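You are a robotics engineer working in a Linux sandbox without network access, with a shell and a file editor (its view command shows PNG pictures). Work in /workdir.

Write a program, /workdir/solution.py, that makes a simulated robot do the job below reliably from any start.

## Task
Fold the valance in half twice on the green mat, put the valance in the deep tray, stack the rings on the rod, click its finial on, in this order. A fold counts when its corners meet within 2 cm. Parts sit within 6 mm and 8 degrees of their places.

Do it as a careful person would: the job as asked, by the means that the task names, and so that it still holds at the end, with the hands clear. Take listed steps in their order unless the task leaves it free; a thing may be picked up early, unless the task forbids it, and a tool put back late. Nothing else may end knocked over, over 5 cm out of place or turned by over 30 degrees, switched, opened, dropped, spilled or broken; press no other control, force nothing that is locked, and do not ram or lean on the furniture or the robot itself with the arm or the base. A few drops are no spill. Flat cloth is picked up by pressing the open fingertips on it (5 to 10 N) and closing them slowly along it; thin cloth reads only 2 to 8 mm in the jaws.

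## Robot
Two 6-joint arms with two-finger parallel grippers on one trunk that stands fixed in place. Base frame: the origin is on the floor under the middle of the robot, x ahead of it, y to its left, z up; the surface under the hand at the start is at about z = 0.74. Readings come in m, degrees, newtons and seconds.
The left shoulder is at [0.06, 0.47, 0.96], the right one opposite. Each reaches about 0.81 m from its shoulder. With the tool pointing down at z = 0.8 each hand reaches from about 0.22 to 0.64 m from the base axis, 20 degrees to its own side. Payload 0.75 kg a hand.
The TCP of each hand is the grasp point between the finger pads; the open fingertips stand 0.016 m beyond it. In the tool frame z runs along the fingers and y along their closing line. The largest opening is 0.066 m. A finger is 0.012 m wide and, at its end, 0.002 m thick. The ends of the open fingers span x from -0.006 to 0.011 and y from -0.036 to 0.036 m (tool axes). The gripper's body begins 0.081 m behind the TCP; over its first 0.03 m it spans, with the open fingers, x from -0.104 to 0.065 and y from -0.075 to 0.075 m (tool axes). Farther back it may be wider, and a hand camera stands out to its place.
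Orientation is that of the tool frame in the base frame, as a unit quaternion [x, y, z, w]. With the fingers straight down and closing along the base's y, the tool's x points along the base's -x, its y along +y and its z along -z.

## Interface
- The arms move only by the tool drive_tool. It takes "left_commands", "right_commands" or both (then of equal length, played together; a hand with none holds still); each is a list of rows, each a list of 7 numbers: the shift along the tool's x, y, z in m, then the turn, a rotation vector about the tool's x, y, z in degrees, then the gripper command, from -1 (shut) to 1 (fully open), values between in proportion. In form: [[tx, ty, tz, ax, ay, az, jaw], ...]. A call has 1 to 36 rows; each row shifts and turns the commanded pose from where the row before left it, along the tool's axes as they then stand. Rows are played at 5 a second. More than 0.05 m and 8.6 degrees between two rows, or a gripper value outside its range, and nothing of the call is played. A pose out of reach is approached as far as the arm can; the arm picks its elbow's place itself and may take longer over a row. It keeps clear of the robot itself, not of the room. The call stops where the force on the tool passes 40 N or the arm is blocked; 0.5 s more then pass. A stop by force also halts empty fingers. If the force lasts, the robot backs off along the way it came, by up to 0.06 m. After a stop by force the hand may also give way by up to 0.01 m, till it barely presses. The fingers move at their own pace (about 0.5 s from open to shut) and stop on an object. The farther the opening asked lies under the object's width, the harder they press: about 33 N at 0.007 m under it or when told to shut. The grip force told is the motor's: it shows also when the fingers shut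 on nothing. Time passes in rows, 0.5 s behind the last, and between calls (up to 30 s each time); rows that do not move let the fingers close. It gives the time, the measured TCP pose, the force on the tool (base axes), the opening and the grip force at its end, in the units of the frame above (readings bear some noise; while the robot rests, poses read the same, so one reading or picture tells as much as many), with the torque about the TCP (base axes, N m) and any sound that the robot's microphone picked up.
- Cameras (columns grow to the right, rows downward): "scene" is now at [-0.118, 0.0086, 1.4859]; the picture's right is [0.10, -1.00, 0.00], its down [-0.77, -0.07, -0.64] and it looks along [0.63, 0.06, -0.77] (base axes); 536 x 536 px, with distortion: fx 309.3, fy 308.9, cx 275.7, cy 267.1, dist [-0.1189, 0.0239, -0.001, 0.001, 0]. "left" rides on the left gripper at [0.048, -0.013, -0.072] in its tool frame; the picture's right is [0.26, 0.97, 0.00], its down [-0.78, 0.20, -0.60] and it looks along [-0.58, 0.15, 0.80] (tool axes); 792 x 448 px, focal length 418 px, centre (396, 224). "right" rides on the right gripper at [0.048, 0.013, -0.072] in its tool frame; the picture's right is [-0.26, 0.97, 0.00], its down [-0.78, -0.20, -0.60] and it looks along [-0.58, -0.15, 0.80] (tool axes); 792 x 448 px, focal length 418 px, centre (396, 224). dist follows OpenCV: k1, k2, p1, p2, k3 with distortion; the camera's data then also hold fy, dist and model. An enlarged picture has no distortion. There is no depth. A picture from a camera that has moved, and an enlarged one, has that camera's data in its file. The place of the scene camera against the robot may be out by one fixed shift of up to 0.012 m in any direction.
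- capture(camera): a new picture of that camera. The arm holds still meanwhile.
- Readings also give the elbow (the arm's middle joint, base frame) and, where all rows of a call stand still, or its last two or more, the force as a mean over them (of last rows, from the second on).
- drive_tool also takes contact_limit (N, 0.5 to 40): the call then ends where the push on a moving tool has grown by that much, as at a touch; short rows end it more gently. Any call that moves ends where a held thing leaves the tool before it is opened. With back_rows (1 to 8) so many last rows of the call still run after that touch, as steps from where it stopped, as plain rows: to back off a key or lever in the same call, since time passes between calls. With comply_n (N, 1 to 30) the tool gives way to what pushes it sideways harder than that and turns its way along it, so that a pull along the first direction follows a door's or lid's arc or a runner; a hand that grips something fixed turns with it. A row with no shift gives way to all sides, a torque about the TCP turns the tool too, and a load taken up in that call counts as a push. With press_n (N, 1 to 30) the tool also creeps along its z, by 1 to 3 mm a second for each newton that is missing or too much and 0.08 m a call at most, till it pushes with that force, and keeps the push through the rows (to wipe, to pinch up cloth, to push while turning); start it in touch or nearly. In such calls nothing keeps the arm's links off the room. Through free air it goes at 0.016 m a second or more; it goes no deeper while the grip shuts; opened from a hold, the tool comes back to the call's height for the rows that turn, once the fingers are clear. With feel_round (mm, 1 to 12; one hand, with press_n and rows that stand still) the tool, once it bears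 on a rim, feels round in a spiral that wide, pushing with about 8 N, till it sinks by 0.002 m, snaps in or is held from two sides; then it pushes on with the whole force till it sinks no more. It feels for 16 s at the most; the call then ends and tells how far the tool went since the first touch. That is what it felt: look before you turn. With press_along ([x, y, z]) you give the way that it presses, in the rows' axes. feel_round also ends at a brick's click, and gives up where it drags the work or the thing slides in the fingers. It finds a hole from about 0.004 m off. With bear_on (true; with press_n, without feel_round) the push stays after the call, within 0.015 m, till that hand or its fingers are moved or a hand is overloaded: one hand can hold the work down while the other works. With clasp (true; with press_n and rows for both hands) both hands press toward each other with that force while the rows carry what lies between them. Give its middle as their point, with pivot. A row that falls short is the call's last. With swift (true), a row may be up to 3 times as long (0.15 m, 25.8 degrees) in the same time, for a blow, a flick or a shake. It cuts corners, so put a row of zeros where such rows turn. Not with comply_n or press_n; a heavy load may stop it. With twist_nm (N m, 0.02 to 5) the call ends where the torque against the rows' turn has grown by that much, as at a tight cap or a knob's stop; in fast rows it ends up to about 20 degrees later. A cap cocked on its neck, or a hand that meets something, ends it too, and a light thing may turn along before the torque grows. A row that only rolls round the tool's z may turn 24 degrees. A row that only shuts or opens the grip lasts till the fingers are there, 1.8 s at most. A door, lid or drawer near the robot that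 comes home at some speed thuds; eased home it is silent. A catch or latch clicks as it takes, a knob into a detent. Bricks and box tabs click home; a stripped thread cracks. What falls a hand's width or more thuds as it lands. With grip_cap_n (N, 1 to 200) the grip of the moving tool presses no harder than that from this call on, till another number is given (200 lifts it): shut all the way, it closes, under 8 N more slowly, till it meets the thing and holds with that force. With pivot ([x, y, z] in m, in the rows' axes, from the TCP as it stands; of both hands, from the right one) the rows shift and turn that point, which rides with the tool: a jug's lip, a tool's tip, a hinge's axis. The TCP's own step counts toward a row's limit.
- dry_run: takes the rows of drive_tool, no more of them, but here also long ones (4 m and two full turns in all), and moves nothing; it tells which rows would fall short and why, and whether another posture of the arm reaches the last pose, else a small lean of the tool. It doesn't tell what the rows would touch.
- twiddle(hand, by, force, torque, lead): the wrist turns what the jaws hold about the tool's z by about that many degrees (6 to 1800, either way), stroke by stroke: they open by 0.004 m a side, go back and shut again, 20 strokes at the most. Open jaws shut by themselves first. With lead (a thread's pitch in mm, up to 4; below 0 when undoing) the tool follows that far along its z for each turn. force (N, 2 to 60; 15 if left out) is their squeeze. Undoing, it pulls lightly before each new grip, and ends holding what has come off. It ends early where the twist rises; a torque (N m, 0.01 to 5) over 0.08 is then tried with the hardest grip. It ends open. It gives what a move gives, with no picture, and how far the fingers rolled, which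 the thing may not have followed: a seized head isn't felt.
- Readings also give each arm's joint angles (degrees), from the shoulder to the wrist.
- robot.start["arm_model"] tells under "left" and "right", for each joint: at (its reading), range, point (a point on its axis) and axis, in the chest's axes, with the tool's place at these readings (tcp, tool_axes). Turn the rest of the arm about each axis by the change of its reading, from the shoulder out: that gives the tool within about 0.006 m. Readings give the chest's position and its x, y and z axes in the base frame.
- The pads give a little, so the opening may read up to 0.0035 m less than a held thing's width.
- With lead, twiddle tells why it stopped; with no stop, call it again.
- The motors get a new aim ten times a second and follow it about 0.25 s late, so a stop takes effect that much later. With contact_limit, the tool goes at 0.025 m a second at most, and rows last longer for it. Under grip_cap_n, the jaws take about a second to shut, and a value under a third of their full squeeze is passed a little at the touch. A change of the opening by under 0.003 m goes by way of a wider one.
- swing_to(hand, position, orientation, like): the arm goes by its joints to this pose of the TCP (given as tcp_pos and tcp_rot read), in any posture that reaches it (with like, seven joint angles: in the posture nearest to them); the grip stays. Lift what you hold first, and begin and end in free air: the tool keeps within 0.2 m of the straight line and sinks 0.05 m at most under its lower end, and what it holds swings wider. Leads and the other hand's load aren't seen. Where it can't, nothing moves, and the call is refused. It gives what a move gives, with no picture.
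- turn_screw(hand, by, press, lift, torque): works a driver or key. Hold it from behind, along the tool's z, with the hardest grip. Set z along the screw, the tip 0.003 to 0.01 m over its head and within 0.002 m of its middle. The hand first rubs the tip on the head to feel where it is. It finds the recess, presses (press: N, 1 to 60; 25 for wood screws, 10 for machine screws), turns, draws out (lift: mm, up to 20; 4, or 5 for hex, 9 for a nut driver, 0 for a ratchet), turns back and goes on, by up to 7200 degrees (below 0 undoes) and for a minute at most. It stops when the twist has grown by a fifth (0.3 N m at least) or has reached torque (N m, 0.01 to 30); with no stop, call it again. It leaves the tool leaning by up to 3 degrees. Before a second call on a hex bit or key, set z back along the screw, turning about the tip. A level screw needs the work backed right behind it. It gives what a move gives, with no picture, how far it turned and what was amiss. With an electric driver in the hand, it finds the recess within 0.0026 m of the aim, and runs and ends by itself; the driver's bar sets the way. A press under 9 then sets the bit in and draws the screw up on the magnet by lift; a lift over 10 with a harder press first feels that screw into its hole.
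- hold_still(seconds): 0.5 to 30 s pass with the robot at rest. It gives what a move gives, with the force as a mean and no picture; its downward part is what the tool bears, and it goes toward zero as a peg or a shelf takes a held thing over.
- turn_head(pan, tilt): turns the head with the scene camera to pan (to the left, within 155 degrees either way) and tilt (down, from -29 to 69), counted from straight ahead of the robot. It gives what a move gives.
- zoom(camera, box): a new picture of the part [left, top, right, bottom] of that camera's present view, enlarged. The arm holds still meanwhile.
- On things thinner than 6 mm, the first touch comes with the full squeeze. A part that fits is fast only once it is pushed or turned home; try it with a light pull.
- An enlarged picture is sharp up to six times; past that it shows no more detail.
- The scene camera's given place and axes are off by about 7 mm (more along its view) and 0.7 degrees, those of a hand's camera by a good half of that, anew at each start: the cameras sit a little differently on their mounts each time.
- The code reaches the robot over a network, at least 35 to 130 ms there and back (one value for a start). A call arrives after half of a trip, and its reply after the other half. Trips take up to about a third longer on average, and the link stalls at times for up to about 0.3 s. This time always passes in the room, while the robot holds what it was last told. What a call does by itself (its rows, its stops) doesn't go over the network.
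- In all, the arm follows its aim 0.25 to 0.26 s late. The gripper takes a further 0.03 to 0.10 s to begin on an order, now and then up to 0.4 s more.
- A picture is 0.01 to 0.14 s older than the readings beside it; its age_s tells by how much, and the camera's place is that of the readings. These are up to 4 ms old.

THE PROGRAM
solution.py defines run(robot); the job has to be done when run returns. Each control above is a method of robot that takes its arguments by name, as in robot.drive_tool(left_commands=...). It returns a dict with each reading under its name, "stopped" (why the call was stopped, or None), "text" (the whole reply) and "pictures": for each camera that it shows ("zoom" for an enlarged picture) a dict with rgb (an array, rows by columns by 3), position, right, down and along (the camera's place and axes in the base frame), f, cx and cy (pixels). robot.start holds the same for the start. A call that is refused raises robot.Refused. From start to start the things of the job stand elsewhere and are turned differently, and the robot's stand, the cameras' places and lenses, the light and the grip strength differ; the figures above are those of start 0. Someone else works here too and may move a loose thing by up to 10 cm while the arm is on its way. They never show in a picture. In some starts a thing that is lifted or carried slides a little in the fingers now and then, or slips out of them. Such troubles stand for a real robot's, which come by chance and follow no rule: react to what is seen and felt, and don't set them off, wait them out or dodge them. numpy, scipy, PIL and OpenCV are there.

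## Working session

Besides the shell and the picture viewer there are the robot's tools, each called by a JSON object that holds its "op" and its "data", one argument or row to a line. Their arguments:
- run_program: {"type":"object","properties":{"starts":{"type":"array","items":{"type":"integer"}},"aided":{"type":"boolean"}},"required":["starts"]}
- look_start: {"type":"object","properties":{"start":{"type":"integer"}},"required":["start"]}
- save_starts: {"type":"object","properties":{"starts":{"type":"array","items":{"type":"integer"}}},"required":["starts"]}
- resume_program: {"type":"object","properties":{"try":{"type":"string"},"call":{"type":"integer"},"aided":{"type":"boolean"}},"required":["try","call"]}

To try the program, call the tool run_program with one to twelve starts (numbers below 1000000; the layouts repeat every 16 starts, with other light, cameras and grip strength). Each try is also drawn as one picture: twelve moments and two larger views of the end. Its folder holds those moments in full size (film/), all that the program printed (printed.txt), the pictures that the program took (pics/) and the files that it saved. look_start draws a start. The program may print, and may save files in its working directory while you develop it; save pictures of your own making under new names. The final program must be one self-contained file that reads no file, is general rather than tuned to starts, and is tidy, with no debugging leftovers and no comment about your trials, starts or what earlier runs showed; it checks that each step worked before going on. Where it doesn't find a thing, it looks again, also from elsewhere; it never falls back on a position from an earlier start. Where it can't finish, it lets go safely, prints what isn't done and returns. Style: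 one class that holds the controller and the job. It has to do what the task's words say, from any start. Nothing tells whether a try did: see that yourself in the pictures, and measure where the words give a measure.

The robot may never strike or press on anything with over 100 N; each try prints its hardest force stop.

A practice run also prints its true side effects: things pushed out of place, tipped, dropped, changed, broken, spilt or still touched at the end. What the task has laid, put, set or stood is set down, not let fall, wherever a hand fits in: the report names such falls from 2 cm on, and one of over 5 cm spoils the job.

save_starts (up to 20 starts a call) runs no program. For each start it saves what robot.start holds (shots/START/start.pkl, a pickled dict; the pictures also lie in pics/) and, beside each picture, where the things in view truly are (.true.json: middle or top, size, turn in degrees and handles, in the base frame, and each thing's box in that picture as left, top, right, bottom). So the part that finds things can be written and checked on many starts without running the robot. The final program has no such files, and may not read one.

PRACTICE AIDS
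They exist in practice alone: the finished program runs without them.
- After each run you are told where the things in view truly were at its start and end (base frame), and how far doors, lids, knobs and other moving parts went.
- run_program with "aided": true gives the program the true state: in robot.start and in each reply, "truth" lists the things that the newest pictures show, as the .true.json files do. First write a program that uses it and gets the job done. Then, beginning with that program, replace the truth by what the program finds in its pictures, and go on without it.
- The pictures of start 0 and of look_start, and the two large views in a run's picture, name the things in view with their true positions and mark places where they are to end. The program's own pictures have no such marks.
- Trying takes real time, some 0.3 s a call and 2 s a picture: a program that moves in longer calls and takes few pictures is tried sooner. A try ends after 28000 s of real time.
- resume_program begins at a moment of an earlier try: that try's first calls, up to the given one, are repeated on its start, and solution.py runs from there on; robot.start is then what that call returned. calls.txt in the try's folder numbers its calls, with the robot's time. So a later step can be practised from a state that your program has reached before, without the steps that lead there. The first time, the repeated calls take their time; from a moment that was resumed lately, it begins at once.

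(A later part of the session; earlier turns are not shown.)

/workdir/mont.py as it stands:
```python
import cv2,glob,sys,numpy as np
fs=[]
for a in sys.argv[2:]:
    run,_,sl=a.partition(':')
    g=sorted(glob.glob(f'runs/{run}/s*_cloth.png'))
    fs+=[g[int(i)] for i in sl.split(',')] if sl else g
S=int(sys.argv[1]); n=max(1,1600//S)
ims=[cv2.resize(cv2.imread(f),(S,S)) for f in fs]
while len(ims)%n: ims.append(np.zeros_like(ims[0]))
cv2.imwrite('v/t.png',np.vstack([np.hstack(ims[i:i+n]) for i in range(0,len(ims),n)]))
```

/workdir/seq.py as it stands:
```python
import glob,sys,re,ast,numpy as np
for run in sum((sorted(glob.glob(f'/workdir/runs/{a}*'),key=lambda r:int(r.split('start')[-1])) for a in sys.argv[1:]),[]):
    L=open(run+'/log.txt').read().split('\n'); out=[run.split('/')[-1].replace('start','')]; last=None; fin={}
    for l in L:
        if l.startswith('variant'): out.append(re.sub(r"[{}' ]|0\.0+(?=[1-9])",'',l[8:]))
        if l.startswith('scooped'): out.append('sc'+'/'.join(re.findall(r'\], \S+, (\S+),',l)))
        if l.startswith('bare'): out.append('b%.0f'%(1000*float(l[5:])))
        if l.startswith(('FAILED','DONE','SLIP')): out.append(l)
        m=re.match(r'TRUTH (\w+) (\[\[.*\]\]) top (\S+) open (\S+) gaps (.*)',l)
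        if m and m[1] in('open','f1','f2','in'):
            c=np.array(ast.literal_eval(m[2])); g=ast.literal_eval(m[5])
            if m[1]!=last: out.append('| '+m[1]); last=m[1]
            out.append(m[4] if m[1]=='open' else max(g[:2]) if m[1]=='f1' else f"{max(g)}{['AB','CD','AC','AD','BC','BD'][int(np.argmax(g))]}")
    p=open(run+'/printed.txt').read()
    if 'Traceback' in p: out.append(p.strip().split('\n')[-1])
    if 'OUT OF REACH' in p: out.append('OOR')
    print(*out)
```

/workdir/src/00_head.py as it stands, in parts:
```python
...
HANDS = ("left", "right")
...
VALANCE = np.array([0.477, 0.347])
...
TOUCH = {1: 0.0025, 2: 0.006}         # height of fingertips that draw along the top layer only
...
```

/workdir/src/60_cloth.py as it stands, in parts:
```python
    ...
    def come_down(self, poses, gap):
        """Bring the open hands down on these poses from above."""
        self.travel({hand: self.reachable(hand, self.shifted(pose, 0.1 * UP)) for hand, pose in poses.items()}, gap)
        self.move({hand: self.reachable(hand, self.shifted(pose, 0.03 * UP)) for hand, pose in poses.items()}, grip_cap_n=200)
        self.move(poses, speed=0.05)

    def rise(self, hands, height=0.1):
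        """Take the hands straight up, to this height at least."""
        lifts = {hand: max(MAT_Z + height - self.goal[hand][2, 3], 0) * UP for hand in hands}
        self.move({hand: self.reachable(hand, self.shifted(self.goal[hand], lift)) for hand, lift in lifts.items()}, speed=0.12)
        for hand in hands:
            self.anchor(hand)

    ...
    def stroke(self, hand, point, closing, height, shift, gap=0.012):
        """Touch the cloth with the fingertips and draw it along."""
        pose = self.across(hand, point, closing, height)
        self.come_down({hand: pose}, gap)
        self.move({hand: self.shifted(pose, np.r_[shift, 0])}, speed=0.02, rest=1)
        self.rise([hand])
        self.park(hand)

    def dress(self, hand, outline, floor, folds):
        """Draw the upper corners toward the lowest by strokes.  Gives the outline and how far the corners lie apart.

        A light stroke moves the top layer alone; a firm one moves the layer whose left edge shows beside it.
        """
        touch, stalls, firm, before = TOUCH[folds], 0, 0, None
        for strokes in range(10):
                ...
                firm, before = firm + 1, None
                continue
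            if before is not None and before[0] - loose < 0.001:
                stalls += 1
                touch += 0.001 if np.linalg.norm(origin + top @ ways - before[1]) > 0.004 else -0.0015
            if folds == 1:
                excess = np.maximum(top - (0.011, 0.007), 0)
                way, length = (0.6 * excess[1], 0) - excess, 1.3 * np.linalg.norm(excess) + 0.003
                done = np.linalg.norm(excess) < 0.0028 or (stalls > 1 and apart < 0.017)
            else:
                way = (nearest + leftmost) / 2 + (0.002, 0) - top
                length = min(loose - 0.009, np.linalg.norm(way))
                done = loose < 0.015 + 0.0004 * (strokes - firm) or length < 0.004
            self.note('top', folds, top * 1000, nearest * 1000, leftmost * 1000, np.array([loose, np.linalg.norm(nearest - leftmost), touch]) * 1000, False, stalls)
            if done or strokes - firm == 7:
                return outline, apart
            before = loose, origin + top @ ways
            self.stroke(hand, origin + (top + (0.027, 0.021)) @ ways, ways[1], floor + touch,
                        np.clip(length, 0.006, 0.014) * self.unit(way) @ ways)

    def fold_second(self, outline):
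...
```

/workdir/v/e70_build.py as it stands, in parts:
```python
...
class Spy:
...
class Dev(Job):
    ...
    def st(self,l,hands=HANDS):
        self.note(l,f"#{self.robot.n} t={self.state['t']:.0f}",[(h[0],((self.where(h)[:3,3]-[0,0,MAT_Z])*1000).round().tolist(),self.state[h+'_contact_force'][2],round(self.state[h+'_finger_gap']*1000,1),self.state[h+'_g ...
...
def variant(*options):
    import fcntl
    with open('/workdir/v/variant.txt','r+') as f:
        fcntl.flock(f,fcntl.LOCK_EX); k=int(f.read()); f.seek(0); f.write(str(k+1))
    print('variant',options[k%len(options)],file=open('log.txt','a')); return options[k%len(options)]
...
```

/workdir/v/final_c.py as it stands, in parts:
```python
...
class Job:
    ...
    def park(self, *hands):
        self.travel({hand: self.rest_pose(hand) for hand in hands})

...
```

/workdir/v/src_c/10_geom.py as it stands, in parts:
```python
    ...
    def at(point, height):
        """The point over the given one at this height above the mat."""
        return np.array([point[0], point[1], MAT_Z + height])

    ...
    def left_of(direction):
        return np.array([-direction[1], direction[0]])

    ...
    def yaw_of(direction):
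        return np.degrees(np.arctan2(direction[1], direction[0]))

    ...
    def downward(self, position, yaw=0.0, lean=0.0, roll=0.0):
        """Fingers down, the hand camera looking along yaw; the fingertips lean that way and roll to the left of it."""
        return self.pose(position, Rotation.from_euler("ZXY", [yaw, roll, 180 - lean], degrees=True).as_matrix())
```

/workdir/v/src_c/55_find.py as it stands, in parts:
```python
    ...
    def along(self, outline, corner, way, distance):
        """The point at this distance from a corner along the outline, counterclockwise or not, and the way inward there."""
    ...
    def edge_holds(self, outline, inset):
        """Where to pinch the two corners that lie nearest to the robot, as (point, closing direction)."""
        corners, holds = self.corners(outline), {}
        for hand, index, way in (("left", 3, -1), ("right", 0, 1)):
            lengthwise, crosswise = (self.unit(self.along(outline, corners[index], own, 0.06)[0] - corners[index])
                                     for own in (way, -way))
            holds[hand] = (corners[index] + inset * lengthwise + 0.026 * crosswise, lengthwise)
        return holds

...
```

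```bash
cd /workdir && cat > t20.py <<'EOF'
import glob,re,ast,sys,numpy as np
# per stroke: touch, and how each corner moved
for run in sys.argv[1:]:
  for f in sorted(glob.glob(f'/workdir/runs/{run}*/log.txt')):
    L=open(f).read().split('\n'); prev=None; print(f.split('/')[-2])
    for i,l in enumerate(L):
        if l.startswith(('CHECKPOINT','firm')): prev=None
        if l.startswith('top '):
            m=re.match(r'TRUTH (\w+) (\[\[.*\]\]) top (\S+)',L[i-2]); c=np.array(ast.literal_eval(m[2]),float); e=np.array(re.findall(r'-?\d+\.?\d*',l[5:]),float)
            if prev is not None:
                d=c-prev[0]; print('  ',m[1],'touch %.1f'%prev[1],'est top %4.1f,%4.1f'%tuple(prev[2]),'true D-C %3.0f,%3.0f'%tuple((prev[0][3]-prev[0][2])[:2]),'moved',' '.join('%s%3.0f,%3.0f'%(k,*p[:2]) for k,p in zip('ABCD',d)))
            prev=c,e[8],e[:2]
EOF
python3 t20.py 139_start440 139_start472 139_start476 139_start479 129_start469
```

```text
139_start440
   f1 touch 2.5 est top -1.0,16.0 true D-C  -5,-17 moved A -1,  3 B  0,  0 C  1,  0 D  4,  4
   f1 touch 2.5 est top -1.3,12.0 true D-C  -2,-13 moved A  0,  0 B  0,  0 C  0,  0 D -1,  0
   f1 touch 1.0 est top -0.3,12.0 true D-C  -3,-13 moved A -3,  5 B -3,  4 C  5,  5 D  6,  4
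   f2 touch 6.0 est top -2.7,24.1 true D-C  -3,-18 moved A -1,  0 B -1,  0 C -1,  0 D  0,  1
   f2 touch 7.0 est top 18.5,22.1 true D-C  -2,-17 moved A  0,  0 B  0,  0 C  0,  0 D  0,  0
   f2 touch 7.0 est top -2.7,24.1 true D-C  -2,-17 moved A  0,  0 B  0,  0 C  1,  1 D  0,  1
   f2 touch 7.0 est top -2.7,23.1 true D-C  -3,-17 moved A  0,  0 B  0,  0 C  0,  0 D  1,  1
   f2 touch 7.0 est top -1.8,21.1 true D-C  -2,-16 moved A  0,  0 B  0,  0 C  0,  1 D  1,  2
   f2 touch 7.0 est top -0.9,20.0 true D-C  -1,-15 moved A  0,  0 B  0,  0 C  1,  2 D  1,  1
   f2 touch 5.5 est top -1.0,19.0 true D-C  -1,-16 moved A  1,  2 B  1,  2 C  1,  3 D  1,  3
   in touch 6.0 est top -1.5,23.2 true D-C  -2,-17 moved A  0,  0 B -1,  0 C  0,  1 D  1,  2
   in touch 4.5 est top -1.6,22.2 true D-C  -1,-16 moved A  0,  1 B  2,  5 C  4, 11 D  4, 12
139_start472
   f1 touch 2.5 est top -1.7,13.0 true D-C  -4,-15 moved A -1,  3 B -1,  1 C  5,  5 D  6,  6
   f1 touch 3.5 est top -1.0,13.0 true D-C  -3,-14 moved A  0,  0 B  0,  0 C  0,  0 D  0,  0
   f2 touch 6.0 est top -1.8,22.1 true D-C  -1,-18 moved A  0,  0 B -1,  0 C  1,  2 D  4,  8
   f2 touch 6.0 est top  1.8,14.9 true D-C   2,-12 moved A  0,  1 B  0,  0 C  0,  1 D  0,  1
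   f2 touch 4.5 est top  0.8,14.9 true D-C   2,-12 moved A  2,  5 B  2,  6 C  2,  5 D  1,  7
   f2 touch 5.5 est top  0.8,13.9 true D-C   1,-10 moved A  0,  0 B  0,  0 C  0,  0 D  2,  2
   in touch 6.0 est top  3.6,23.7 true D-C  -1,-15 moved A  0,  1 B  0,  1 C  0,  1 D  3,  9
   in touch 6.0 est top  5.8,14.7 true D-C   2, -7 moved A  0,  0 B  1,  0 C  0,  1 D  1,  2
139_start476
   f1 touch 2.5 est top  0.0,14.0 true D-C  -3,-15 moved A -4,  6 B  0,  0 C  2,  1 D  6,  5
   f2 touch 6.0 est top  2.3,22.9 true D-C   2,-16 moved A  0,  0 B  0,  0 C  0,  1 D  2,  7
   f2 touch 6.0 est top  4.9,15.7 true D-C   4,-10 moved A  1,  3 B  0,  3 C  0,  4 D  0,  3
   f2 touch 4.5 est top  4.9,15.7 true D-C   4,-11 moved A  0,  3 B  0,  3 C  1,  4 D -1,  3
   f2 touch 3.0 est top  2.9,15.8 true D-C   2,-12 moved A  2,  4 B  2,  4 C  1,  3 D  1,  4
   f2 touch 3.0 est top  3.8,14.8 true D-C   2,-11 moved A  1,  4 B  1,  4 C  2,  4 D  1,  4
   f2 touch 1.5 est top  3.9,15.8 true D-C   1,-11 moved A  2,  4 B  1,  4 C  1,  5 D  2,  5
   f2 touch 2.5 est top  3.9,15.8 true D-C   2,-11 moved A  2,  5 B  2,  5 C  2,  5 D  2,  5
   in touch 6.0 est top  0.8,26.0 true D-C   2,-17 moved A  0,  0 B  0,  1 C  0,  0 D  2,  9
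   in touch 6.0 est top  4.9,15.7 true D-C   4, -8 moved A  0,  1 B  0,  0 C  0,  0 D  2,  3
   in touch 6.0 est top  5.8,13.7 true D-C   6, -5 moved A  0,  0 B  0,  0 C  0,  0 D  2,  4
139_start479
   f1 touch 2.5 est top  0.0,16.0 true D-C  -4,-18 moved A  0,  0 B  0,  0 C  0,  0 D  0,  1
   f1 touch 1.0 est top -1.2,15.0 true D-C  -4,-17 moved A -6, 10 B  0,  1 C  2,  1 D  7,  9
   f2 touch 6.0 est top 18.0, 3.0 true D-C  10, -3 moved A  0,  0 B  0,  0 C  0,  0 D -5,  0
   in touch 6.0 est top  5.5,13.4 true D-C   3,-15 moved A  0,  0 B  0,  0 C  1,  0 D  0,  3
129_start469
   f1 touch 2.5 est top -2.0,14.0 true D-C  -4,-15 moved A -1,  4 B -1,  2 C  2,  3 D  4,  4
   f1 touch 2.5 est top -1.0,11.0 true D-C  -2,-14 moved A -3,  4 B -2,  5 C  4,  4 D  4,  4
   f1 touch 3.5 est top -1.0,12.0 true D-C  -2,-14 moved A  0,  0 B  0,  0 C  0,  0 D  0,  1
   f2 touch 6.0 est top  6.2,22.7 true D-C   6,-15 moved A  2,  6 B  2,  6 C  2, 10 D  2, 12
   f2 touch 6.0 est top  5.0,17.7 true D-C   6,-13 moved A  3,  6 B  2,  6 C  3,  8 D  2,  7
   f2 touch 6.0 est top  3.9,16.8 true D-C   5,-14 moved A  0,  0 B  0,  0 C  1,  1 D  1,  2
   f2 touch 6.0 est top  4.8,14.7 true D-C   5,-13 moved A  0,  0 B  0,  1 C  0,  0 D  0,  0
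   f2 touch 4.5 est top  4.8,14.7 true D-C   5,-13 moved A  2,  8 B  2,  7 C  2,  8 D  1,  8
   f2 touch 5.5 est top  3.8,14.8 true D-C   4,-13 moved A  1,  2 B  1,  3 C  2,  4 D  1,  3
   in touch 6.0 est top 16.4,25.1 true D-C   8,-19 moved A  0,  0 B  0,  1 C  0,  1 D -2,  2
   in touch 6.0 est top 14.3,23.2 true D-C   6,-18 moved A  0,  0 B  0,  0 C  0,  0 D -1,  0
   in touch 4.5 est top 13.3,24.3 true D-C   5,-18 moved A  0,  0 B  0,  0 C  0,  0 D -3,  4
   in touch 4.5 est top 10.1,19.4 true D-C   2,-14 moved A  0,  0 B -1,  2 C -1,  2 D -2,  1
   in touch 4.5 est top 10.0,18.4 true D-C   1,-15 moved A  0,  1 B  0,  1 C -1,  1 D -1,  1
   in touch 3.0 est top  9.0,17.5 true D-C   1,-15 moved A  0,  1 B  0,  1 C  0,  1 D  2,  3
   in touch 1.5 est top 11.9,16.3 true D-C   3,-13 moved A  0,  1 B  0,  1 C  1,  1 D  0,  1
```

```bash
cd /workdir && grep -n "def downward" -A8 src/10_geom.py; python3 - <<'EOF'
p='src/60_cloth.py'; s=open(p).read()
def sub(a,b):
    global s
    assert s.count(a)==1,a
    s=s.replace(a,b)
sub('''speed=0.02, rest=1)
        self.rise([hand])
        self.park(hand)
''','''speed=0.02, rest=1)
        self.rise(HANDS)
        self.park(*HANDS)

    def pin(self, outline):
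        """Hold the double valance's lower layer down with the right hand, where it shows at the near edge."""
        point, inward = self.along(outline, self.corners(outline)[3], 1, 0.22)
        self.come_down({"right": self.downward(self.at(point + 0.004 * inward, 0.0005), self.yaw_of(self.left_of(inward)), 20)}, 0.001)
        self.st('pin',['right'])
''')
sub('''            before = loose, origin + top @ ways
''','''            before = loose, origin + top @ ways
            if folds == 1:
                self.pin(outline)
''')
sub('''done = np.linalg.norm(excess) < 0.0028 or''','''done = np.linalg.norm(excess) < 0.0015 or''')
open(p,'w').write(s)
p='src/55_find.py'; s=open(p).read()
sub('''        corners, holds = self.corners(outline), {}
''','''        outline = outline[outline[:, 1] < self.corners(outline)[0, 1] + VALANCE[1] + 0.005]   # less a lower layer that shows on the left
        corners, holds = self.corners(outline), {}
''')
open(p,'w').write(s)
EOF
cat > cloth3.py <<'EOF'
class T(Dev):
    def stack_rings(self): pass
    def click_finial(self): pass
    def put_in_tray(self): pass
def run(robot):
    TOUCH[1]=variant(0.0015,0.0005)
    T(Spy(robot)).run()
EOF
echo 0 > v/variant.txt; ./mk.sh cloth3.py
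```

```text
52:    def downward(self, position, yaw=0.0, lean=0.0, roll=0.0):
53-        """Fingers down, the hand camera looking along yaw; the fingertips lean that way and roll to the left of it."""
54-        return self.pose(position, Rotation.from_euler("ZXY", [yaw, roll, 180 - lean], degrees=True).as_matrix())
55-
```

{"op": "run_program", "data": {
  "starts": [440,472,469,476,470,482],
  "aided": true
}}

```text
start 440: the program ran to its end; ended at 174 s after 99 calls; force stops 0; side effects: none; picture: runs/140_start440/film.png
truly, at the start (base frame, m): valance middle [0.434, 0.011, 0.746], its own corners [[0.379, -0.011, 0.742], [0.331, -0.235, 0.745], [0.425, 0.037, 0.754], [0.553, 0.255, 0.742]], 60% lying open; green mat top [0.612, 0.019, 0.74], turned -90.0 degrees; order tray top [0.408, -0.383, 0.745], turned -94.0 degrees; curtain ring rod middle [0.54, 0.323, 0.785], turned 154.0 degrees; curtain ring middle [0.257, 0.482, 0.745], turned 117.0 degrees; curtain ring middle [0.287, 0.323, 0.75], turned -134.0 degrees; curtain ring middle [0.357, 0.378, 0.75], turned -92.0 degrees; curtain ring middle [0.295, 0.394, 0.75], turned -119.0 degrees; curtain ring middle [0.587, 0.468, 0.745], turned -23.0 degrees; ball finial middle [0.404, 0.302, 0.76], turned -78.0 degrees; curtain ring tray middle [0.354, 0.343, 0.744], turned -92.0 degrees; deep tray middle [0.408, -0.383, 0.755], turned -94.0 degrees
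truly, at the end (base frame, m): valance middle [0.386, 0.098, 0.745], its own corners [[0.263, 0.169, 0.741], [0.271, 0.178, 0.743], [0.268, 0.183, 0.745], [0.271, 0.175, 0.748]], 26% lying open; green mat top [0.612, 0.019, 0.74], turned -90.0 degrees; order tray top [0.408, -0.383, 0.745], turned -94.0 degrees; curtain ring rod middle [0.54, 0.323, 0.785], turned 154.0 degrees; curtain ring middle [0.257, 0.482, 0.745], turned 117.0 degrees; curtain ring middle [0.287, 0.323, 0.75], turned -134.0 degrees; curtain ring middle [0.357, 0.378, 0.75], turned -92.0 degrees; curtain ring middle [0.295, 0.394, 0.75], turned -119.0 degrees; curtain ring middle [0.587, 0.468, 0.745], turned -23.0 degrees; ball finial middle [0.404, 0.302, 0.76], turned -78.0 degrees; curtain ring tray middle [0.354, 0.343, 0.744], turned -92.0 degrees; deep tray middle [0.408, -0.383, 0.755], turned -94.0 degrees; bobbin case middle [0.35, -0.62, 0.747], turned -90.0 degrees; hem guide middle [0.275, -0.664, 0.748], turned -90.0 degrees; bobbin cover middle [0.445, -0.625, 0.758], turned -90.0 degrees; wound bobbin middle [0.35, -0.69, 0.746], turned -90.0 degrees

start 472: the program ran to its end; ended at 183 s after 105 calls; force stops 0; side effects: none; picture: runs/140_start472/film.png
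truly, at the start (base frame, m): valance middle [0.434, 0.011, 0.746], its own corners [[0.379, -0.011, 0.742], [0.331, -0.235, 0.745], [0.425, 0.037, 0.754], [0.553, 0.255, 0.742]], 60% lying open; green mat top [0.612, 0.019, 0.74], turned -90.0 degrees; order tray top [0.408, -0.383, 0.745], turned -94.0 degrees; curtain ring rod middle [0.54, 0.323, 0.785], turned 154.0 degrees; curtain ring middle [0.257, 0.482, 0.745], turned 117.0 degrees; curtain ring middle [0.287, 0.323, 0.75], turned -134.0 degrees; curtain ring middle [0.357, 0.378, 0.75], turned -92.0 degrees; curtain ring middle [0.295, 0.394, 0.75], turned -119.0 degrees; curtain ring middle [0.587, 0.468, 0.745], turned -23.0 degrees; ball finial middle [0.404, 0.302, 0.76], turned -78.0 degrees; curtain ring tray middle [0.354, 0.343, 0.744], turned -92.0 degrees; deep tray middle [0.408, -0.383, 0.755], turned -94.0 degrees
truly, at the end (base frame, m): valance middle [0.394, 0.098, 0.744], its own corners [[0.275, 0.177, 0.744], [0.28, 0.179, 0.744], [0.278, 0.187, 0.745], [0.284, 0.176, 0.75]], 26% lying open; green mat top [0.612, 0.019, 0.74], turned -90.0 degrees; order tray top [0.408, -0.383, 0.745], turned -94.0 degrees; curtain ring rod middle [0.54, 0.323, 0.785], turned 154.0 degrees; curtain ring middle [0.257, 0.482, 0.745], turned 117.0 degrees; curtain ring middle [0.287, 0.323, 0.75], turned -134.0 degrees; curtain ring middle [0.357, 0.378, 0.75], turned -92.0 degrees; curtain ring middle [0.295, 0.394, 0.75], turned -119.0 degrees; curtain ring middle [0.587, 0.468, 0.745], turned -23.0 degrees; ball finial middle [0.404, 0.302, 0.76], turned -78.0 degrees; curtain ring tray middle [0.354, 0.343, 0.744], turned -92.0 degrees; deep tray middle [0.408, -0.383, 0.755], turned -94.0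 degrees; bobbin case middle [0.35, -0.62, 0.747], turned -90.0 degrees; hem guide middle [0.275, -0.664, 0.748], turned -90.0 degrees; bobbin cover middle [0.445, -0.625, 0.758], turned -90.0 degrees; wound bobbin middle [0.35, -0.69, 0.746], turned -90.0 degrees

start 469: the program ran to its end; ended at 227 s after 147 calls; force stops 0; side effects: none; picture: runs/140_start469/film.png
truly, at the start (base frame, m): valance middle [0.434, 0.012, 0.746], its own corners [[0.379, -0.011, 0.742], [0.331, -0.234, 0.745], [0.425, 0.038, 0.754], [0.553, 0.255, 0.742]], 60% lying open; green mat top [0.612, 0.019, 0.74], turned -90.0 degrees; order tray top [0.449, -0.379, 0.745], turned -82.0 degrees; curtain ring rod middle [0.546, 0.359, 0.785], turned -87.0 degrees; curtain ring middle [0.371, 0.455, 0.745], turned -76.0 degrees; curtain ring middle [0.284, 0.34, 0.75], turned -44.0 degrees; curtain ring middle [0.39, 0.335, 0.75], turned -100.0 degrees; curtain ring middle [0.304, 0.263, 0.75], turned -14.0 degrees; curtain ring middle [0.315, 0.565, 0.745], turned -18.0 degrees; ball finial middle [0.418, 0.263, 0.76], turned -94.0 degrees; curtain ring tray middle [0.349, 0.303, 0.744], turned -94.0 degrees
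truly, at the end (base frame, m): valance middle [0.37, 0.1, 0.748], its own corners [[0.297, 0.187, 0.741], [0.263, 0.177, 0.742], [0.236, 0.184, 0.741], [0.243, 0.172, 0.744]], 26% lying open; green mat top [0.612, 0.019, 0.74], turned -90.0 degrees; order tray top [0.449, -0.379, 0.745], turned -82.0 degrees; curtain ring rod middle [0.546, 0.359, 0.785], turned -87.0 degrees; curtain ring middle [0.371, 0.455, 0.745], turned -76.0 degrees; curtain ring middle [0.284, 0.34, 0.75], turned -44.0 degrees; curtain ring middle [0.39, 0.335, 0.75], turned -100.0 degrees; curtain ring middle [0.304, 0.263, 0.75], turned -14.0 degrees; curtain ring middle [0.315, 0.565, 0.745], turned -18.0 degrees; ball finial middle [0.418, 0.263, 0.76], turned -94.0 degrees; curtain ring tray middle [0.349, 0.303, 0.744], turned -94.0 degrees; bobbin case middle [0.35, -0.62, 0.747], turned -90.0 degrees; hem guide middle [0.275, -0.664, 0.748], turned -90.0 degrees; deep tray middle [0.449, -0.379, 0.755], turned -82.0 degrees; bobbin cover middle [0.445, -0.625, 0.758], turned -90.0 degrees; wound bobbin middle [0.35, -0.69, 0.746], turned -90.0 degrees

start 476: the program ran to its end; ended at 185 s after 102 calls; force stops 0; side effects: none; picture: runs/140_start476/film.png
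truly, at the start (base frame, m): valance middle [0.434, 0.012, 0.746], its own corners [[0.379, -0.011, 0.742], [0.331, -0.234, 0.745], [0.425, 0.038, 0.754], [0.553, 0.255, 0.742]], 60% lying open; green mat top [0.612, 0.019, 0.74], turned -90.0 degrees; order tray top [0.443, -0.374, 0.745], turned -93.0 degrees; curtain ring rod middle [0.563, 0.403, 0.785], turned -23.0 degrees; curtain ring middle [0.339, 0.377, 0.75], turned -72.0 degrees; curtain ring middle [0.37, 0.544, 0.745], turned -168.0 degrees; curtain ring middle [0.493, 0.272, 0.745], turned -88.0 degrees; curtain ring middle [0.275, 0.366, 0.75], turned 33.0 degrees; curtain ring middle [0.32, 0.465, 0.745], turned 135.0 degrees; ball finial middle [0.408, 0.304, 0.76], turned -81.0 degrees; curtain ring tray middle [0.331, 0.327, 0.744], turned -81.0 degrees; deep tray middle [0.443, -0.374, 0.755], turned -93.0 degrees
truly, at the end (base frame, m): valance middle [0.392, 0.103, 0.745], its own corners [[0.27, 0.178, 0.741], [0.278, 0.183, 0.743], [0.274, 0.189, 0.744], [0.279, 0.184, 0.748]], 26% lying open; green mat top [0.612, 0.019, 0.74], turned -90.0 degrees; order tray top [0.443, -0.374, 0.745], turned -93.0 degrees; curtain ring rod middle [0.563, 0.403, 0.785], turned -23.0 degrees; curtain ring middle [0.339, 0.377, 0.75], turned -72.0 degrees; curtain ring middle [0.37, 0.544, 0.745], turned -168.0 degrees; curtain ring middle [0.493, 0.272, 0.745], turned -88.0 degrees; curtain ring middle [0.275, 0.366, 0.75], turned 33.0 degrees; curtain ring middle [0.32, 0.465, 0.745], turned 135.0 degrees; ball finial middle [0.408, 0.304, 0.76], turned -81.0 degrees; curtain ring tray middle [0.331, 0.327, 0.744], turned -81.0 degrees; deep tray middle [0.443, -0.374, 0.755], turned -93.0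 degrees; bobbin case middle [0.35, -0.62, 0.747], turned -90.0 degrees; hem guide middle [0.275, -0.664, 0.748], turned -90.0 degrees; bobbin cover middle [0.445, -0.625, 0.758], turned -90.0 degrees; wound bobbin middle [0.35, -0.69, 0.746], turned -90.0 degrees

start 470: the program ran to its end; ended at 708 s after 407 calls; force stops 1, the hardest at 42 N; side effects: none; picture: runs/140_start470/film.png
truly, at the start (base frame, m): valance middle [0.484, 0.111, 0.746], its own corners [[0.429, 0.089, 0.742], [0.381, -0.135, 0.745], [0.475, 0.137, 0.754], [0.603, 0.355, 0.742]], 60% lying open; green mat top [0.662, 0.119, 0.74], turned -90.0 degrees; order tray top [0.496, -0.274, 0.745], turned -95.0 degrees; curtain ring rod middle [0.617, 0.416, 0.785], turned -116.0 degrees; curtain ring middle [0.311, 0.45, 0.75], turned -90.0 degrees; curtain ring middle [0.484, 0.541, 0.745], turned -103.0 degrees; curtain ring middle [0.311, 0.38, 0.75], turned -69.0 degrees; curtain ring middle [0.364, 0.548, 0.745], turned -85.0 degrees; curtain ring middle [0.575, 0.513, 0.745], turned 91.0 degrees; ball finial middle [0.436, 0.362, 0.76], turned -115.0 degrees; curtain ring tray middle [0.38, 0.414, 0.744], turned -90.0 degrees; deep tray middle [0.496, -0.274, 0.755], turned -95.0 degrees
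truly, at the end (base frame, m): valance middle [0.526, 0.067, 0.743], its own corners [[0.317, 0.255, 0.741], [0.658, 0.22, 0.742], [0.684, -0.118, 0.752], [0.317, -0.096, 0.741]], 84% lying open; green mat top [0.662, 0.119, 0.74], turned -90.0 degrees; order tray top [0.496, -0.274, 0.745], turned -95.0 degrees; curtain ring rod middle [0.617, 0.416, 0.785], turned -116.0 degrees; curtain ring middle [0.311, 0.45, 0.75], turned -90.0 degrees; curtain ring middle [0.484, 0.541, 0.745], turned -103.0 degrees; curtain ring middle [0.311, 0.38, 0.75], turned -69.0 degrees; curtain ring middle [0.364, 0.548, 0.745], turned -85.0 degrees; curtain ring middle [0.575, 0.513, 0.745], turned 91.0 degrees; ball finial middle [0.436, 0.362, 0.76], turned -115.0 degrees; hem guide middle [0.325, -0.564, 0.748], turned -90.0 degrees; curtain ring tray middle [0.38, 0.414, 0.744], turned -90.0 degrees; bobbin case middle [0.4, -0.52, 0.747], turned -90.0 degrees; wound bobbin middle [0.4, -0.59, 0.746], turned -90.0 degrees; guide thumb nut middle [0.32, -0.655, 0.745], turned -90.0 degrees; bobbin cover middle [0.495, -0.525, 0.758], turned -90.0 degrees
Not done: fold the valance twice, put the valance in the deep tray, stack the rings on the rod, click the finial on (the valance would not lie folded).

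start 482: the program ran to its end; ended at 131 s after 75 calls; force stops 0; side effects: none; picture: runs/140_start482/film.png
truly, at the start (base frame, m): valance middle [0.434, 0.011, 0.746], its own corners [[0.379, -0.011, 0.742], [0.331, -0.235, 0.745], [0.425, 0.037, 0.754], [0.553, 0.255, 0.742]], 60% lying open; green mat top [0.612, 0.019, 0.74], turned -90.0 degrees; curtain ring rod middle [0.515, 0.31, 0.785], turned -90.0 degrees; curtain ring middle [0.315, 0.296, 0.75], turned 159.0 degrees; curtain ring middle [0.362, 0.483, 0.745], turned -103.0 degrees; curtain ring middle [0.489, 0.514, 0.745], turned -98.0 degrees; curtain ring middle [0.4, 0.371, 0.75], turned 6.0 degrees; curtain ring middle [0.565, 0.398, 0.745], turned 35.0 degrees; ball finial middle [0.257, 0.357, 0.76], turned 80.0 degrees; curtain ring tray middle [0.333, 0.324, 0.744], turned -88.0 degrees; deep tray middle [0.403, -0.368, 0.755], turned -88.0 degrees
truly, at the end (base frame, m): valance middle [0.382, 0.098, 0.744], its own corners [[0.266, 0.182, 0.743], [0.27, 0.18, 0.744], [0.264, 0.183, 0.746], [0.267, 0.17, 0.748]], 26% lying open; green mat top [0.612, 0.019, 0.74], turned -90.0 degrees; order tray top [0.403, -0.368, 0.745], turned -88.0 degrees; curtain ring rod middle [0.515, 0.31, 0.785], turned -90.0 degrees; curtain ring middle [0.315, 0.296, 0.75], turned 159.0 degrees; curtain ring middle [0.362, 0.483, 0.745], turned -103.0 degrees; curtain ring middle [0.489, 0.514, 0.745], turned -98.0 degrees; curtain ring middle [0.4, 0.371, 0.75], turned 6.0 degrees; curtain ring middle [0.565, 0.398, 0.745], turned 35.0 degrees; ball finial middle [0.257, 0.357, 0.76], turned 80.0 degrees; curtain ring tray middle [0.333, 0.324, 0.744], turned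 -88.0 degrees; deep tray middle [0.403, -0.368, 0.755], turned -88.0 degrees; bobbin case middle [0.35, -0.62, 0.747], turned -90.0 degrees; hem guide middle [0.275, -0.664, 0.748], turned -90.0 degrees; bobbin cover middle [0.445, -0.625, 0.758], turned -90.0 degrees; wound bobbin middle [0.35, -0.69, 0.746], turned -90.0 degrees
```

```bash
cd /workdir && cp v/final_b.py solution.py; python3 seq.py 140; python3 t20.py 140; grep -h "^pin \|STOP" runs/140_*/log.txt | cut -c1-160
```

```text
140_440 15 | open 0.6 0.91 | f1 23 23 13 11 b11 | f2 22AD 22AD 17AC 15AC DONE
140_469 5 | open 0.6 0.92 | f1 16 16 13 12 12 b12 | f2 58AC 58AC 59AC 59AC 59AC 60AC 60AC 61AC DONE
140_470 5 | open 0.6 0.89 | f1 50 50 51 51 52 52 56 | open 0.9 1.0 | f1 32 32 29 30 31 32 26 24 22 | open 0.46 SLIP 0.39 0.92 | f1 73 73 70 | open 0.86 0.98 0.56 0.79 FAILED the valance would not lie folded
140_472 15 | open 0.6 0.94 | f1 20 20 14 12 11 11 b10 | f2 13CD 13CD DONE
140_476 5 | open 0.6 0.93 | f1 18 18 15 13 12 b12 | f2 18AD 18AD 13AD DONE
140_482 15 | open 0.6 0.93 | f1 18 18 11 b12 | f2 13CD 13CD DONE
140_start440
   f1 touch 1.5 est top -1.0,19.0 true D-C -10,-21 moved A -5, 10 B -1,  1 C  0,  0 D  7,  9
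   f1 touch 1.5 est top  0.6,10.9 true D-C  -3,-12 moved A -3,  4 B  0,  1 C  3,  2 D  4,  4
140_start469
   f1 touch 0.5 est top  1.0,14.0 true D-C  -2,-16 moved A -1,  3 B  0,  1 C  2,  2 D  4,  5
   f1 touch 0.5 est top  3.0, 9.0 true D-C   0,-13 moved A  0,  1 B  0,  1 C  1,  0 D  0,  1
   f1 touch -1.0 est top  4.0, 9.0 true D-C  -1,-12 moved A -1,  1 B -1,  1 C  0,  1 D  1,  1
   f2 touch 6.0 est top 10.1,19.4 true D-C  11,-20 moved A  1,  0 B  0,  0 C  0,  0 D  0,  1
   f2 touch 6.0 est top 10.0,18.4 true D-C  11,-19 moved A  0,  0 B  0,  0 C  0,  0 D  0,  0
   f2 touch 4.5 est top 10.0,18.4 true D-C  11,-19 moved A  0,  0 B  0,  1 C -1,  2 D -2,  2
   f2 touch 3.0 est top 10.0,17.5 true D-C  10,-19 moved A -1,  2 B  0,  2 C -2,  5 D -4,  8
   f2 touch 3.0 est top  8.6,14.1 true D-C   8,-16 moved A  0,  0 B  0,  0 C  0,  0 D -2,  2
   f2 touch 3.0 est top  5.5,14.2 true D-C   6,-14 moved A  1,  0 B  0,  1 C  0,  0 D  1,  2
140_start470
   f1 touch 0.5 est top  1.4,20.0 true D-C -36,-34 moved A -1,  4 B -1,  2 C  4,  4 D  4,  2
   f1 touch 1.5 est top  1.7,11.7 true D-C -36,-36 moved A -3,  4 B -2,  4 C  5,  4 D  4,  5
   f1 touch 1.5 est top  2.0,17.8 true D-C -37,-35 moved A -1,  3 B -1,  3 C  2,  2 D  2,  1
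   f1 touch 0.0 est top  0.8,22.1 true D-C -37,-36 moved A -2,  4 B -1,  2 C  2,  2 D  2,  2
   f1 touch 0.0 est top 20.7,-4.6 true D-C -37,-36 moved A  0,  0 B  0,  1 C -6, -3 D -9, -6
   f1 touch 0.5 est top 25.8,-5.4 true D-C  27,-16 moved A -1,  1 B  0,  0 C -7, -4 D -9, -2
   f1 touch 0.5 est top 21.8,-5.2 true D-C  25,-14 moved A  1, -1 B  0,  0 C -6, -2 D-10, -2
   f1 touch 0.5 est top 17.9,-4.0 true D-C  21,-14 moved A  0, -1 B  0,  0 C -6, -2 D -6, -3
   f1 touch 1.5 est top 19.0,-4.0 true D-C  21,-15 moved A  0, -1 B  0,  0 C -2, -1 D -8, -2
   f1 touch 2.5 est top 15.9,19.9 true D-C  15,-16 moved A -5,  3 B  0,  0 C -1,  2 D  2, 11
   f1 touch 2.5 est top 18.3,12.0 true D-C  18, -7 moved A -3,  1 B -1,  0 C  0,  1 D -1,  2
   f1 touch 2.5 est top 17.5,10.0 true D-C  17, -6 moved A -3,  2 B -1,  0 C -3,  1 D -4,  2
   f1 touch 0.5 est top 20.1,-2.9 true D-C  58, 22 moved A-13,  3 B -6, -5 C -2,  1 D  0,  0
140_start472
   f1 touch 1.5 est top -1.0,16.0 true D-C  -8,-17 moved A -2,  4 B -1,  1 C  1,  2 D  5,  6
   f1 touch 1.5 est top -1.0,12.0 true D-C  -4,-13 moved A -2,  4 B  0,  1 C  2,  1 D  3,  4
   f1 touch 1.5 est top  1.0, 9.0 true D-C  -3,-10 moved A  0,  0 B -1,  0 C  0,  1 D  1,  1
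   f1 touch 0.0 est top  0.0, 9.0 true D-C  -2,-10 moved A -1,  1 B  0,  1 C  1,  0 D  1,  0
140_start476
   f1 touch 0.5 est top  2.0,13.0 true D-C  -3,-17 moved A -1,  3 B -1,  3 C  3,  3 D  4,  5
   f1 touch 1.5 est top  2.0,12.0 true D-C  -2,-15 moved A -1,  4 B -1,  2 C  2,  2 D  3,  4
   f1 touch 1.5 est top  3.0,10.0 true D-C  -1,-13 moved A -2,  4 B -1,  2 C  2,  2 D  3,  3
   f2 touch 6.0 est top 15.0, 4.0 true D-C   9, -4 moved A -1,  0 B -1, -1 C -1,  0 D -5, -1
140_start482
   f1 touch 1.5 est top -0.1,17.0 true D-C  -3,-18 moved A -2,  6 B  0,  1 C  1,  0 D  7,  8
pin #54 t=89 [('r', [265.0, 3.0, 2.0], 4.1, 0.0, 19.8)]
pin #64 t=105 [('r', [265.0, 4.0, 2.0], 3.1, 0.0, 19.1)]
STOP #27 t=27 l n=6 at [463.    6.8   2.9] err [0. 0. 0.] [0. 0. 0.] F [-0.3, -0.9, 1.0] gap 3.1 0.4  stopped in row 6 (right hand): the held thing left the too
STOP #27 t=27 r n=6 at [ 363.2 -197.4    1.5] err [0. 0. 0.] [0. 0. 0.] F [-0.3, 0.3, 4.6] gap 3.5 1.0  stopped in row 6 (right hand): the held thing left the t
pin #57 t=86 [('r', [270.0, -6.0, 4.0], 3.6, 0.0, 0.1)]
pin #67 t=102 [('r', [270.0, -6.0, 4.0], 4.1, 0.0, 0.0)]
pin #77 t=117 [('r', [271.0, -6.0, 4.0], 6.3, 0.0, 0.6)]
pin #61 t=98 [('r', [294.0, 8.0, 4.0], 5.4, 0.0, 25.5)]
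pin #71 t=113 [('r', [295.0, 5.0, 4.0], 5.2, 0.0, 25.3)]
pin #81 t=129 [('r', [296.0, 13.0, 4.0], 6.1, 0.0, 26.0)]
pin #91 t=145 [('r', [297.0, 19.0, 4.0], 5.7, 0.0, 25.8)]
pin #101 t=160 [('r', [297.0, 39.0, 4.0], 4.2, 0.0, 26.1)]
STOP #112 t=178 l n=6 at [316.  184.8   1.7] err [0. 0. 0.] [0. 0. 0.] F [-0.2, 1.0, 4.6] gap 3.2 0.5  stopped in row 6 (left hand): the held thing left the too
STOP #112 t=178 r n=6 at [ 318.1 -101.8    2.2] err [0. 0. 0.] [0. 0. 0.] F [-0.4, 0.2, 5.3] gap 3.2 0.2  stopped in row 6 (left hand): the held thing left the 
STOP #129 t=215 l n=6 at [307.4 226.4   0.3] err [0. 0. 0.] [0. 0. 0.] F [-0.3, 1.6, 6.7] gap 3.0 1.4  stopped in row 6 (right hand): the held thing left the to
STOP #129 t=215 r n=6 at [288.3 -62.3   1.4] err [0. 0. 0.] [0. 0. 0.] F [-0.3, -0.1, 2.8] gap 3.5 0.7  stopped in row 6 (right hand): the held thing left the t
STOP #147 t=250 l n=3 at [473.9 217.4   0.9] err [0. 0. 0.] [0. 0. 0.] F [0.3, 0.5, 2.0] gap 2.7 2.6 {'grip_cap_n': 8} stopped in row 1 (right hand): the held t
STOP #147 t=250 r n=3 at [ 481.2 -101.     1.5] err [0. 0. 0.] [0. 0. 0.] F [1.9, 0.9, 3.6] gap 2.7 2.7 {'grip_cap_n': 8} stopped in row 1 (right hand): the hel
pin #161 t=273 [('r', [275.0, 13.0, 4.0], 2.0, 0.0, 0.1)]
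pin #171 t=289 [('r', [276.0, 9.0, 4.0], 3.6, 0.0, 0.0)]
pin #181 t=305 [('r', [277.0, 6.0, 4.0], 5.4, 0.0, 0.0)]
pin #191 t=320 [('r', [277.0, 6.0, 4.0], 4.5, 0.0, 0.1)]
pin #201 t=336 [('r', [277.0, 4.0, 4.0], 5.6, 0.0, 0.2)]
pin #211 t=352 [('r', [276.0, 7.0, 3.0], 5.5, 0.0, 0.0)]
pin #221 t=368 [('r', [276.0, 6.0, 3.0], 7.5, 0.0, 0.0)]
STOP #250 t=423 l n=7 at [347.6 183.9 366.3] err [  47.6   -7.8 -113.7] [ 5.1 -0.6 -0.2] F [0.4, -0.1, 0.9] gap 2.2 12.9  stopped in row 6 (right hand): the hel
STOP #250 t=423 r n=7 at [352.1 -82.1 370.5] err [  52.1    1.2 -109.5] [-15.   -0.8  -0.7] F [1.6, 0.1, 1.3] gap 0.0 0.0  stopped in row 6 (right hand): the he
pin #288 t=497 [('r', [277.0, 9.0, 4.0], 3.9, 0.0, 25.7)]
STOP #299 t=515 l n=6 at [311.1 198.6   0.8] err [0. 0. 0.] [0. 0. 0.] F [1.0, 1.1, 5.3] gap 3.2 0.1  stopped in row 6 (left hand): the held thing left the tool
STOP #299 t=515 r n=6 at [314.4 -95.7   1.5] err [0. 0. 0.] [0. 0. 0.] F [-1.3, 0.8, 3.7] gap 1.8 0.1  stopped in row 6 (left hand): the held thing left the too
STOP #330 t=568 l n=6 at [321.6 209.6   0.7] err [0. 0. 0.] [0. 0. 0.] F [1.1, 1.1, 4.0] gap 9.0 26.7  stopped in row 6 (right hand): the held thing left the to
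STOP #330 t=568 r n=6 at [330.8 -88.6   1.5] err [0. 0. 0.] [0. 0. 0.] F [-0.3, -1.1, 3.1] gap 3.5 0.2  stopped in row 6 (right hand): the held thing left the t
STOP #361 t=630 l n=3 at [380.  283.9   1.4] err [0. 0. 0.] [0. 0. 0.] F [1.3, -0.3, 3.1] gap 12.0 0.2 {'grip_cap_n': 8} stopped in row 1 (left hand): the held 
STOP #361 t=630 r n=3 at [302.4 -13.1   2.3] err [0. 0. 0.] [0. 0. 0.] F [0.4, 1.0, 5.5] gap 0.0 25.5 {'grip_cap_n': 8} stopped in row 1 (left hand): the held t
STOP #368 t=638 r n=6 at [302.4  -8.7   2.2] err [0. 0. 0.] [0. 0. 0.] F [-0.1, 0.1, 4.2] gap 3.0 1.0  stopped in row 6 (right hand): the held thing left the to
STOP #384 t=668 l n=3 at [350.8 142.    1.6] err [-0.8  0.5  3.6] [0.1 0.4 0.7] F [0.6, -0.9, 2.7] gap 35.5 0.1  stopped in row 3 (right hand): the force on the
STOP #384 t=668 r n=3 at [ 397.7 -145.2   30.7] err [ 5.8  6.8 32.7] [ 1.6 -1.6  0.1] F [-0.3, 1.4, 4.7] gap 36.0 0.0  stopped in row 3 (right hand): the force 
STOP #385 t=671 l n=6 at [350.7 142.7   1.8] err [0. 0. 0.] [0. 0. 0.] F [-0.4, -0.3, 0.7] gap 2.0 0.1  stopped in row 6 (right hand): the held thing left the t
STOP #385 t=671 r n=6 at [ 397.3 -146.8   31.3] err [0. 0. 0.] [0. 0. 0.] F [-1.0, -1.5, 5.4] gap 3.5 3.9  stopped in row 6 (right hand): the held thing left th
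pin #54 t=89 [('r', [271.0, 1.0, 4.0], 6.8, 0.0, 25.2)]
pin #64 t=105 [('r', [273.0, 2.0, 4.0], 6.3, 0.0, 26.1)]
pin #74 t=120 [('r', [274.0, 0.0, 4.0], 4.7, 0.0, 25.6)]
pin #84 t=136 [('r', [270.0, 3.0, 3.0], 4.4, 0.0, 25.9)]
pin #54 t=89 [('r', [268.0, -5.0, 3.0], 6.8, 0.5, 0.1)]
pin #64 t=105 [('r', [269.0, -3.0, 4.0], 6.6, 0.5, 0.0)]
pin #74 t=122 [('r', [270.0, -0.0, 3.0], 5.4, 0.5, 0.0)]
pin #54 t=86 [('r', [268.0, -1.0, 2.0], 3.9, 0.5, 0.1)]
```

```bash
cd /workdir && grep -v "^top\|^pin \|CHECK\|STOP" runs/140_start469/log.txt | cut -c1-150 | awk 'NR<=8 || (NR>=15 && NR<=21)'; echo; grep -v "^top\|^pin \|CHECK\|STOP" runs/140_start470/log.txt | cut -c1-150 | awk 'NR<=10 || (NR>=23 && NR<=33)'; ls runs/140_start470/s*_cloth.png | wc -l; python3 mont.py 320 140_start469:1,5,6 140_start470:1,2,9,10,11,19,20
```

```text
variant 0.0005
lane 0.035 0.25
TRUTH open [[388, -6, 2], [340, -229, 5], [434, 43, 14], [562, 260, 2]] top 0.766 open 0.6 gaps [228, 252, 68, 318, 288, 537]
corners [[341.0, -232.0], [630.0, 13.0], [559.0, 259.0], [270.0, 44.0]]
pinched #29 t=30 [('l', [463.0, 7.0, 3.0], 1.7, 2.3, 9.6), ('r', [363.0, -197.0, 2.0], 2.7, 2.7, 9.7)]
TRUTH open [[268, -132, 1], [743, -131, 4], [678, 200, 3], [289, 215, 4]] top 0.767 open 0.92 gaps [475, 389, 528, 348, 337, 571]
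corners [[266.0, -132.0], [742.0, -131.0], [727.0, 199.0], [288.0, 215.0]]
pinched #45 t=63 [('l', [526.0, 196.0, 1.0], 4.3, 2.7, 8.9), ('r', [507.0, -121.0, 2.0], 4.2, 2.3, 9.5)]
TRUTH f1 [[271, -148, 3], [274, -139, 1], [276, 215, 1], [275, 203, 4]] top 0.754 open 0.52 gaps [10, 12, 363, 351, 354, 342]
corners [[270.0, -150.0], [514.0, -146.0], [514.0, 215.0], [273.0, 213.0]]
TRUTH f1 [[270, -147, 3], [273, -138, 1], [276, 216, 1], [276, 204, 4]] top 0.754 open 0.52 gaps [10, 12, 363, 351, 354, 342]
corners [[270.0, -148.0], [514.0, -146.0], [514.0, 215.0], [274.0, 213.0]]
bare 0.012
pinched #89 t=140 [('r', [265.0, 42.0, 2.0], 3.2, 2.3, 9.5), ('l', [487.0, 28.0, 2.0], 5.4, 0.0, 21.6)]
pinched #96 t=150 [('l', [486.0, 24.0, 2.0], 6.9, 2.0, 8.4)]

variant 0.0005
lane 0.05421092555536931 0.275
TRUTH open [[434, 96, 2], [386, -128, 5], [480, 144, 14], [608, 362, 2]] top 0.766 open 0.6 gaps [229, 253, 68, 318, 288, 538]
corners [[387.0, -130.0], [676.0, 117.0], [605.0, 362.0], [316.0, 145.0]]
pinched #28 t=31 [('l', [508.0, 113.0, 1.0], 3.6, 2.2, 8.4), ('r', [408.0, -95.0, 2.0], 9.4, 2.5, 8.0)]
TRUTH open [[264, -103, 1], [730, -104, 29], [664, 226, 7], [310, 242, 2]] top 0.769 open 0.89 gaps [467, 354, 518, 348, 337, 545]
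corners [[261.0, -103.0], [757.0, -111.0], [713.0, 226.0], [308.0, 240.0]]
pinched #42 t=62 [('l', [537.0, 222.0, 1.0], 2.7, 2.7, 8.0), ('r', [504.0, -91.0, 2.0], 3.4, 6.7, 20.8)]
pinched #49 t=76 [('r', [504.0, -89.0, 2.0], 4.3, 2.7, 8.2)]
TRUTH f1 [[297, -144, 5], [296, -111, 1], [314, 241, 1], [278, 207, 2]] top 0.755 open 0.52 gaps [33, 50, 385, 352, 352, 319]
corners [[288.0, -129.0], [532.0, -125.0], [542.0, 238.0], [303.0, 234.0]]
pinched #114 t=181 [('l', [317.0, 184.0, 2.0], 3.8, 2.5, 8.5), ('r', [318.0, -102.0, 2.0], 1.2, 2.5, 8.1)]
TRUTH open [[677, -122, 6], [275, -86, 1], [313, 246, 1], [672, 225, 4]] top 0.761 open 0.9 gaps [404, 360, 518, 347, 334, 504]
corners [[273.0, -88.0], [717.0, -122.0], [725.0, 230.0], [301.0, 249.0]]
pinched #131 t=218 [('l', [308.0, 226.0, 0.0], 1.6, 2.5, 8.4), ('r', [289.0, -62.0, 2.0], 0.4, 2.5, 8.4)]
TRUTH open [[253, -135, 1], [715, -106, 17], [710, 231, 17], [249, 219, 3]] top 0.757 open 1.0 gaps [463, 461, 586, 354, 337, 568]
corners [[244.0, -144.0], [730.0, -111.0], [729.0, 233.0], [243.0, 240.0]]
pinched #147 t=250 [('l', [474.0, 217.0, 1.0], 2.0, 2.7, 2.6), ('r', [481.0, -101.0, 2.0], 3.6, 2.7, 2.7)]
TRUTH f1 [[310, -136, 6], [286, -118, 1], [282, 232, 1], [309, 216, 6]] top 0.755 open 0.54 gaps [30, 32, 369, 352, 350, 335]
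corners [[284.0, -119.0], [539.0, -122.0], [536.0, 232.0], [280.0, 230.0]]
TRUTH f1 [[310, -136, 6], [286, -118, 1], [282, 232, 1], [309, 216, 6]] top 0.755 open 0.54 gaps [30, 32, 369, 352, 350, 335]
30
```

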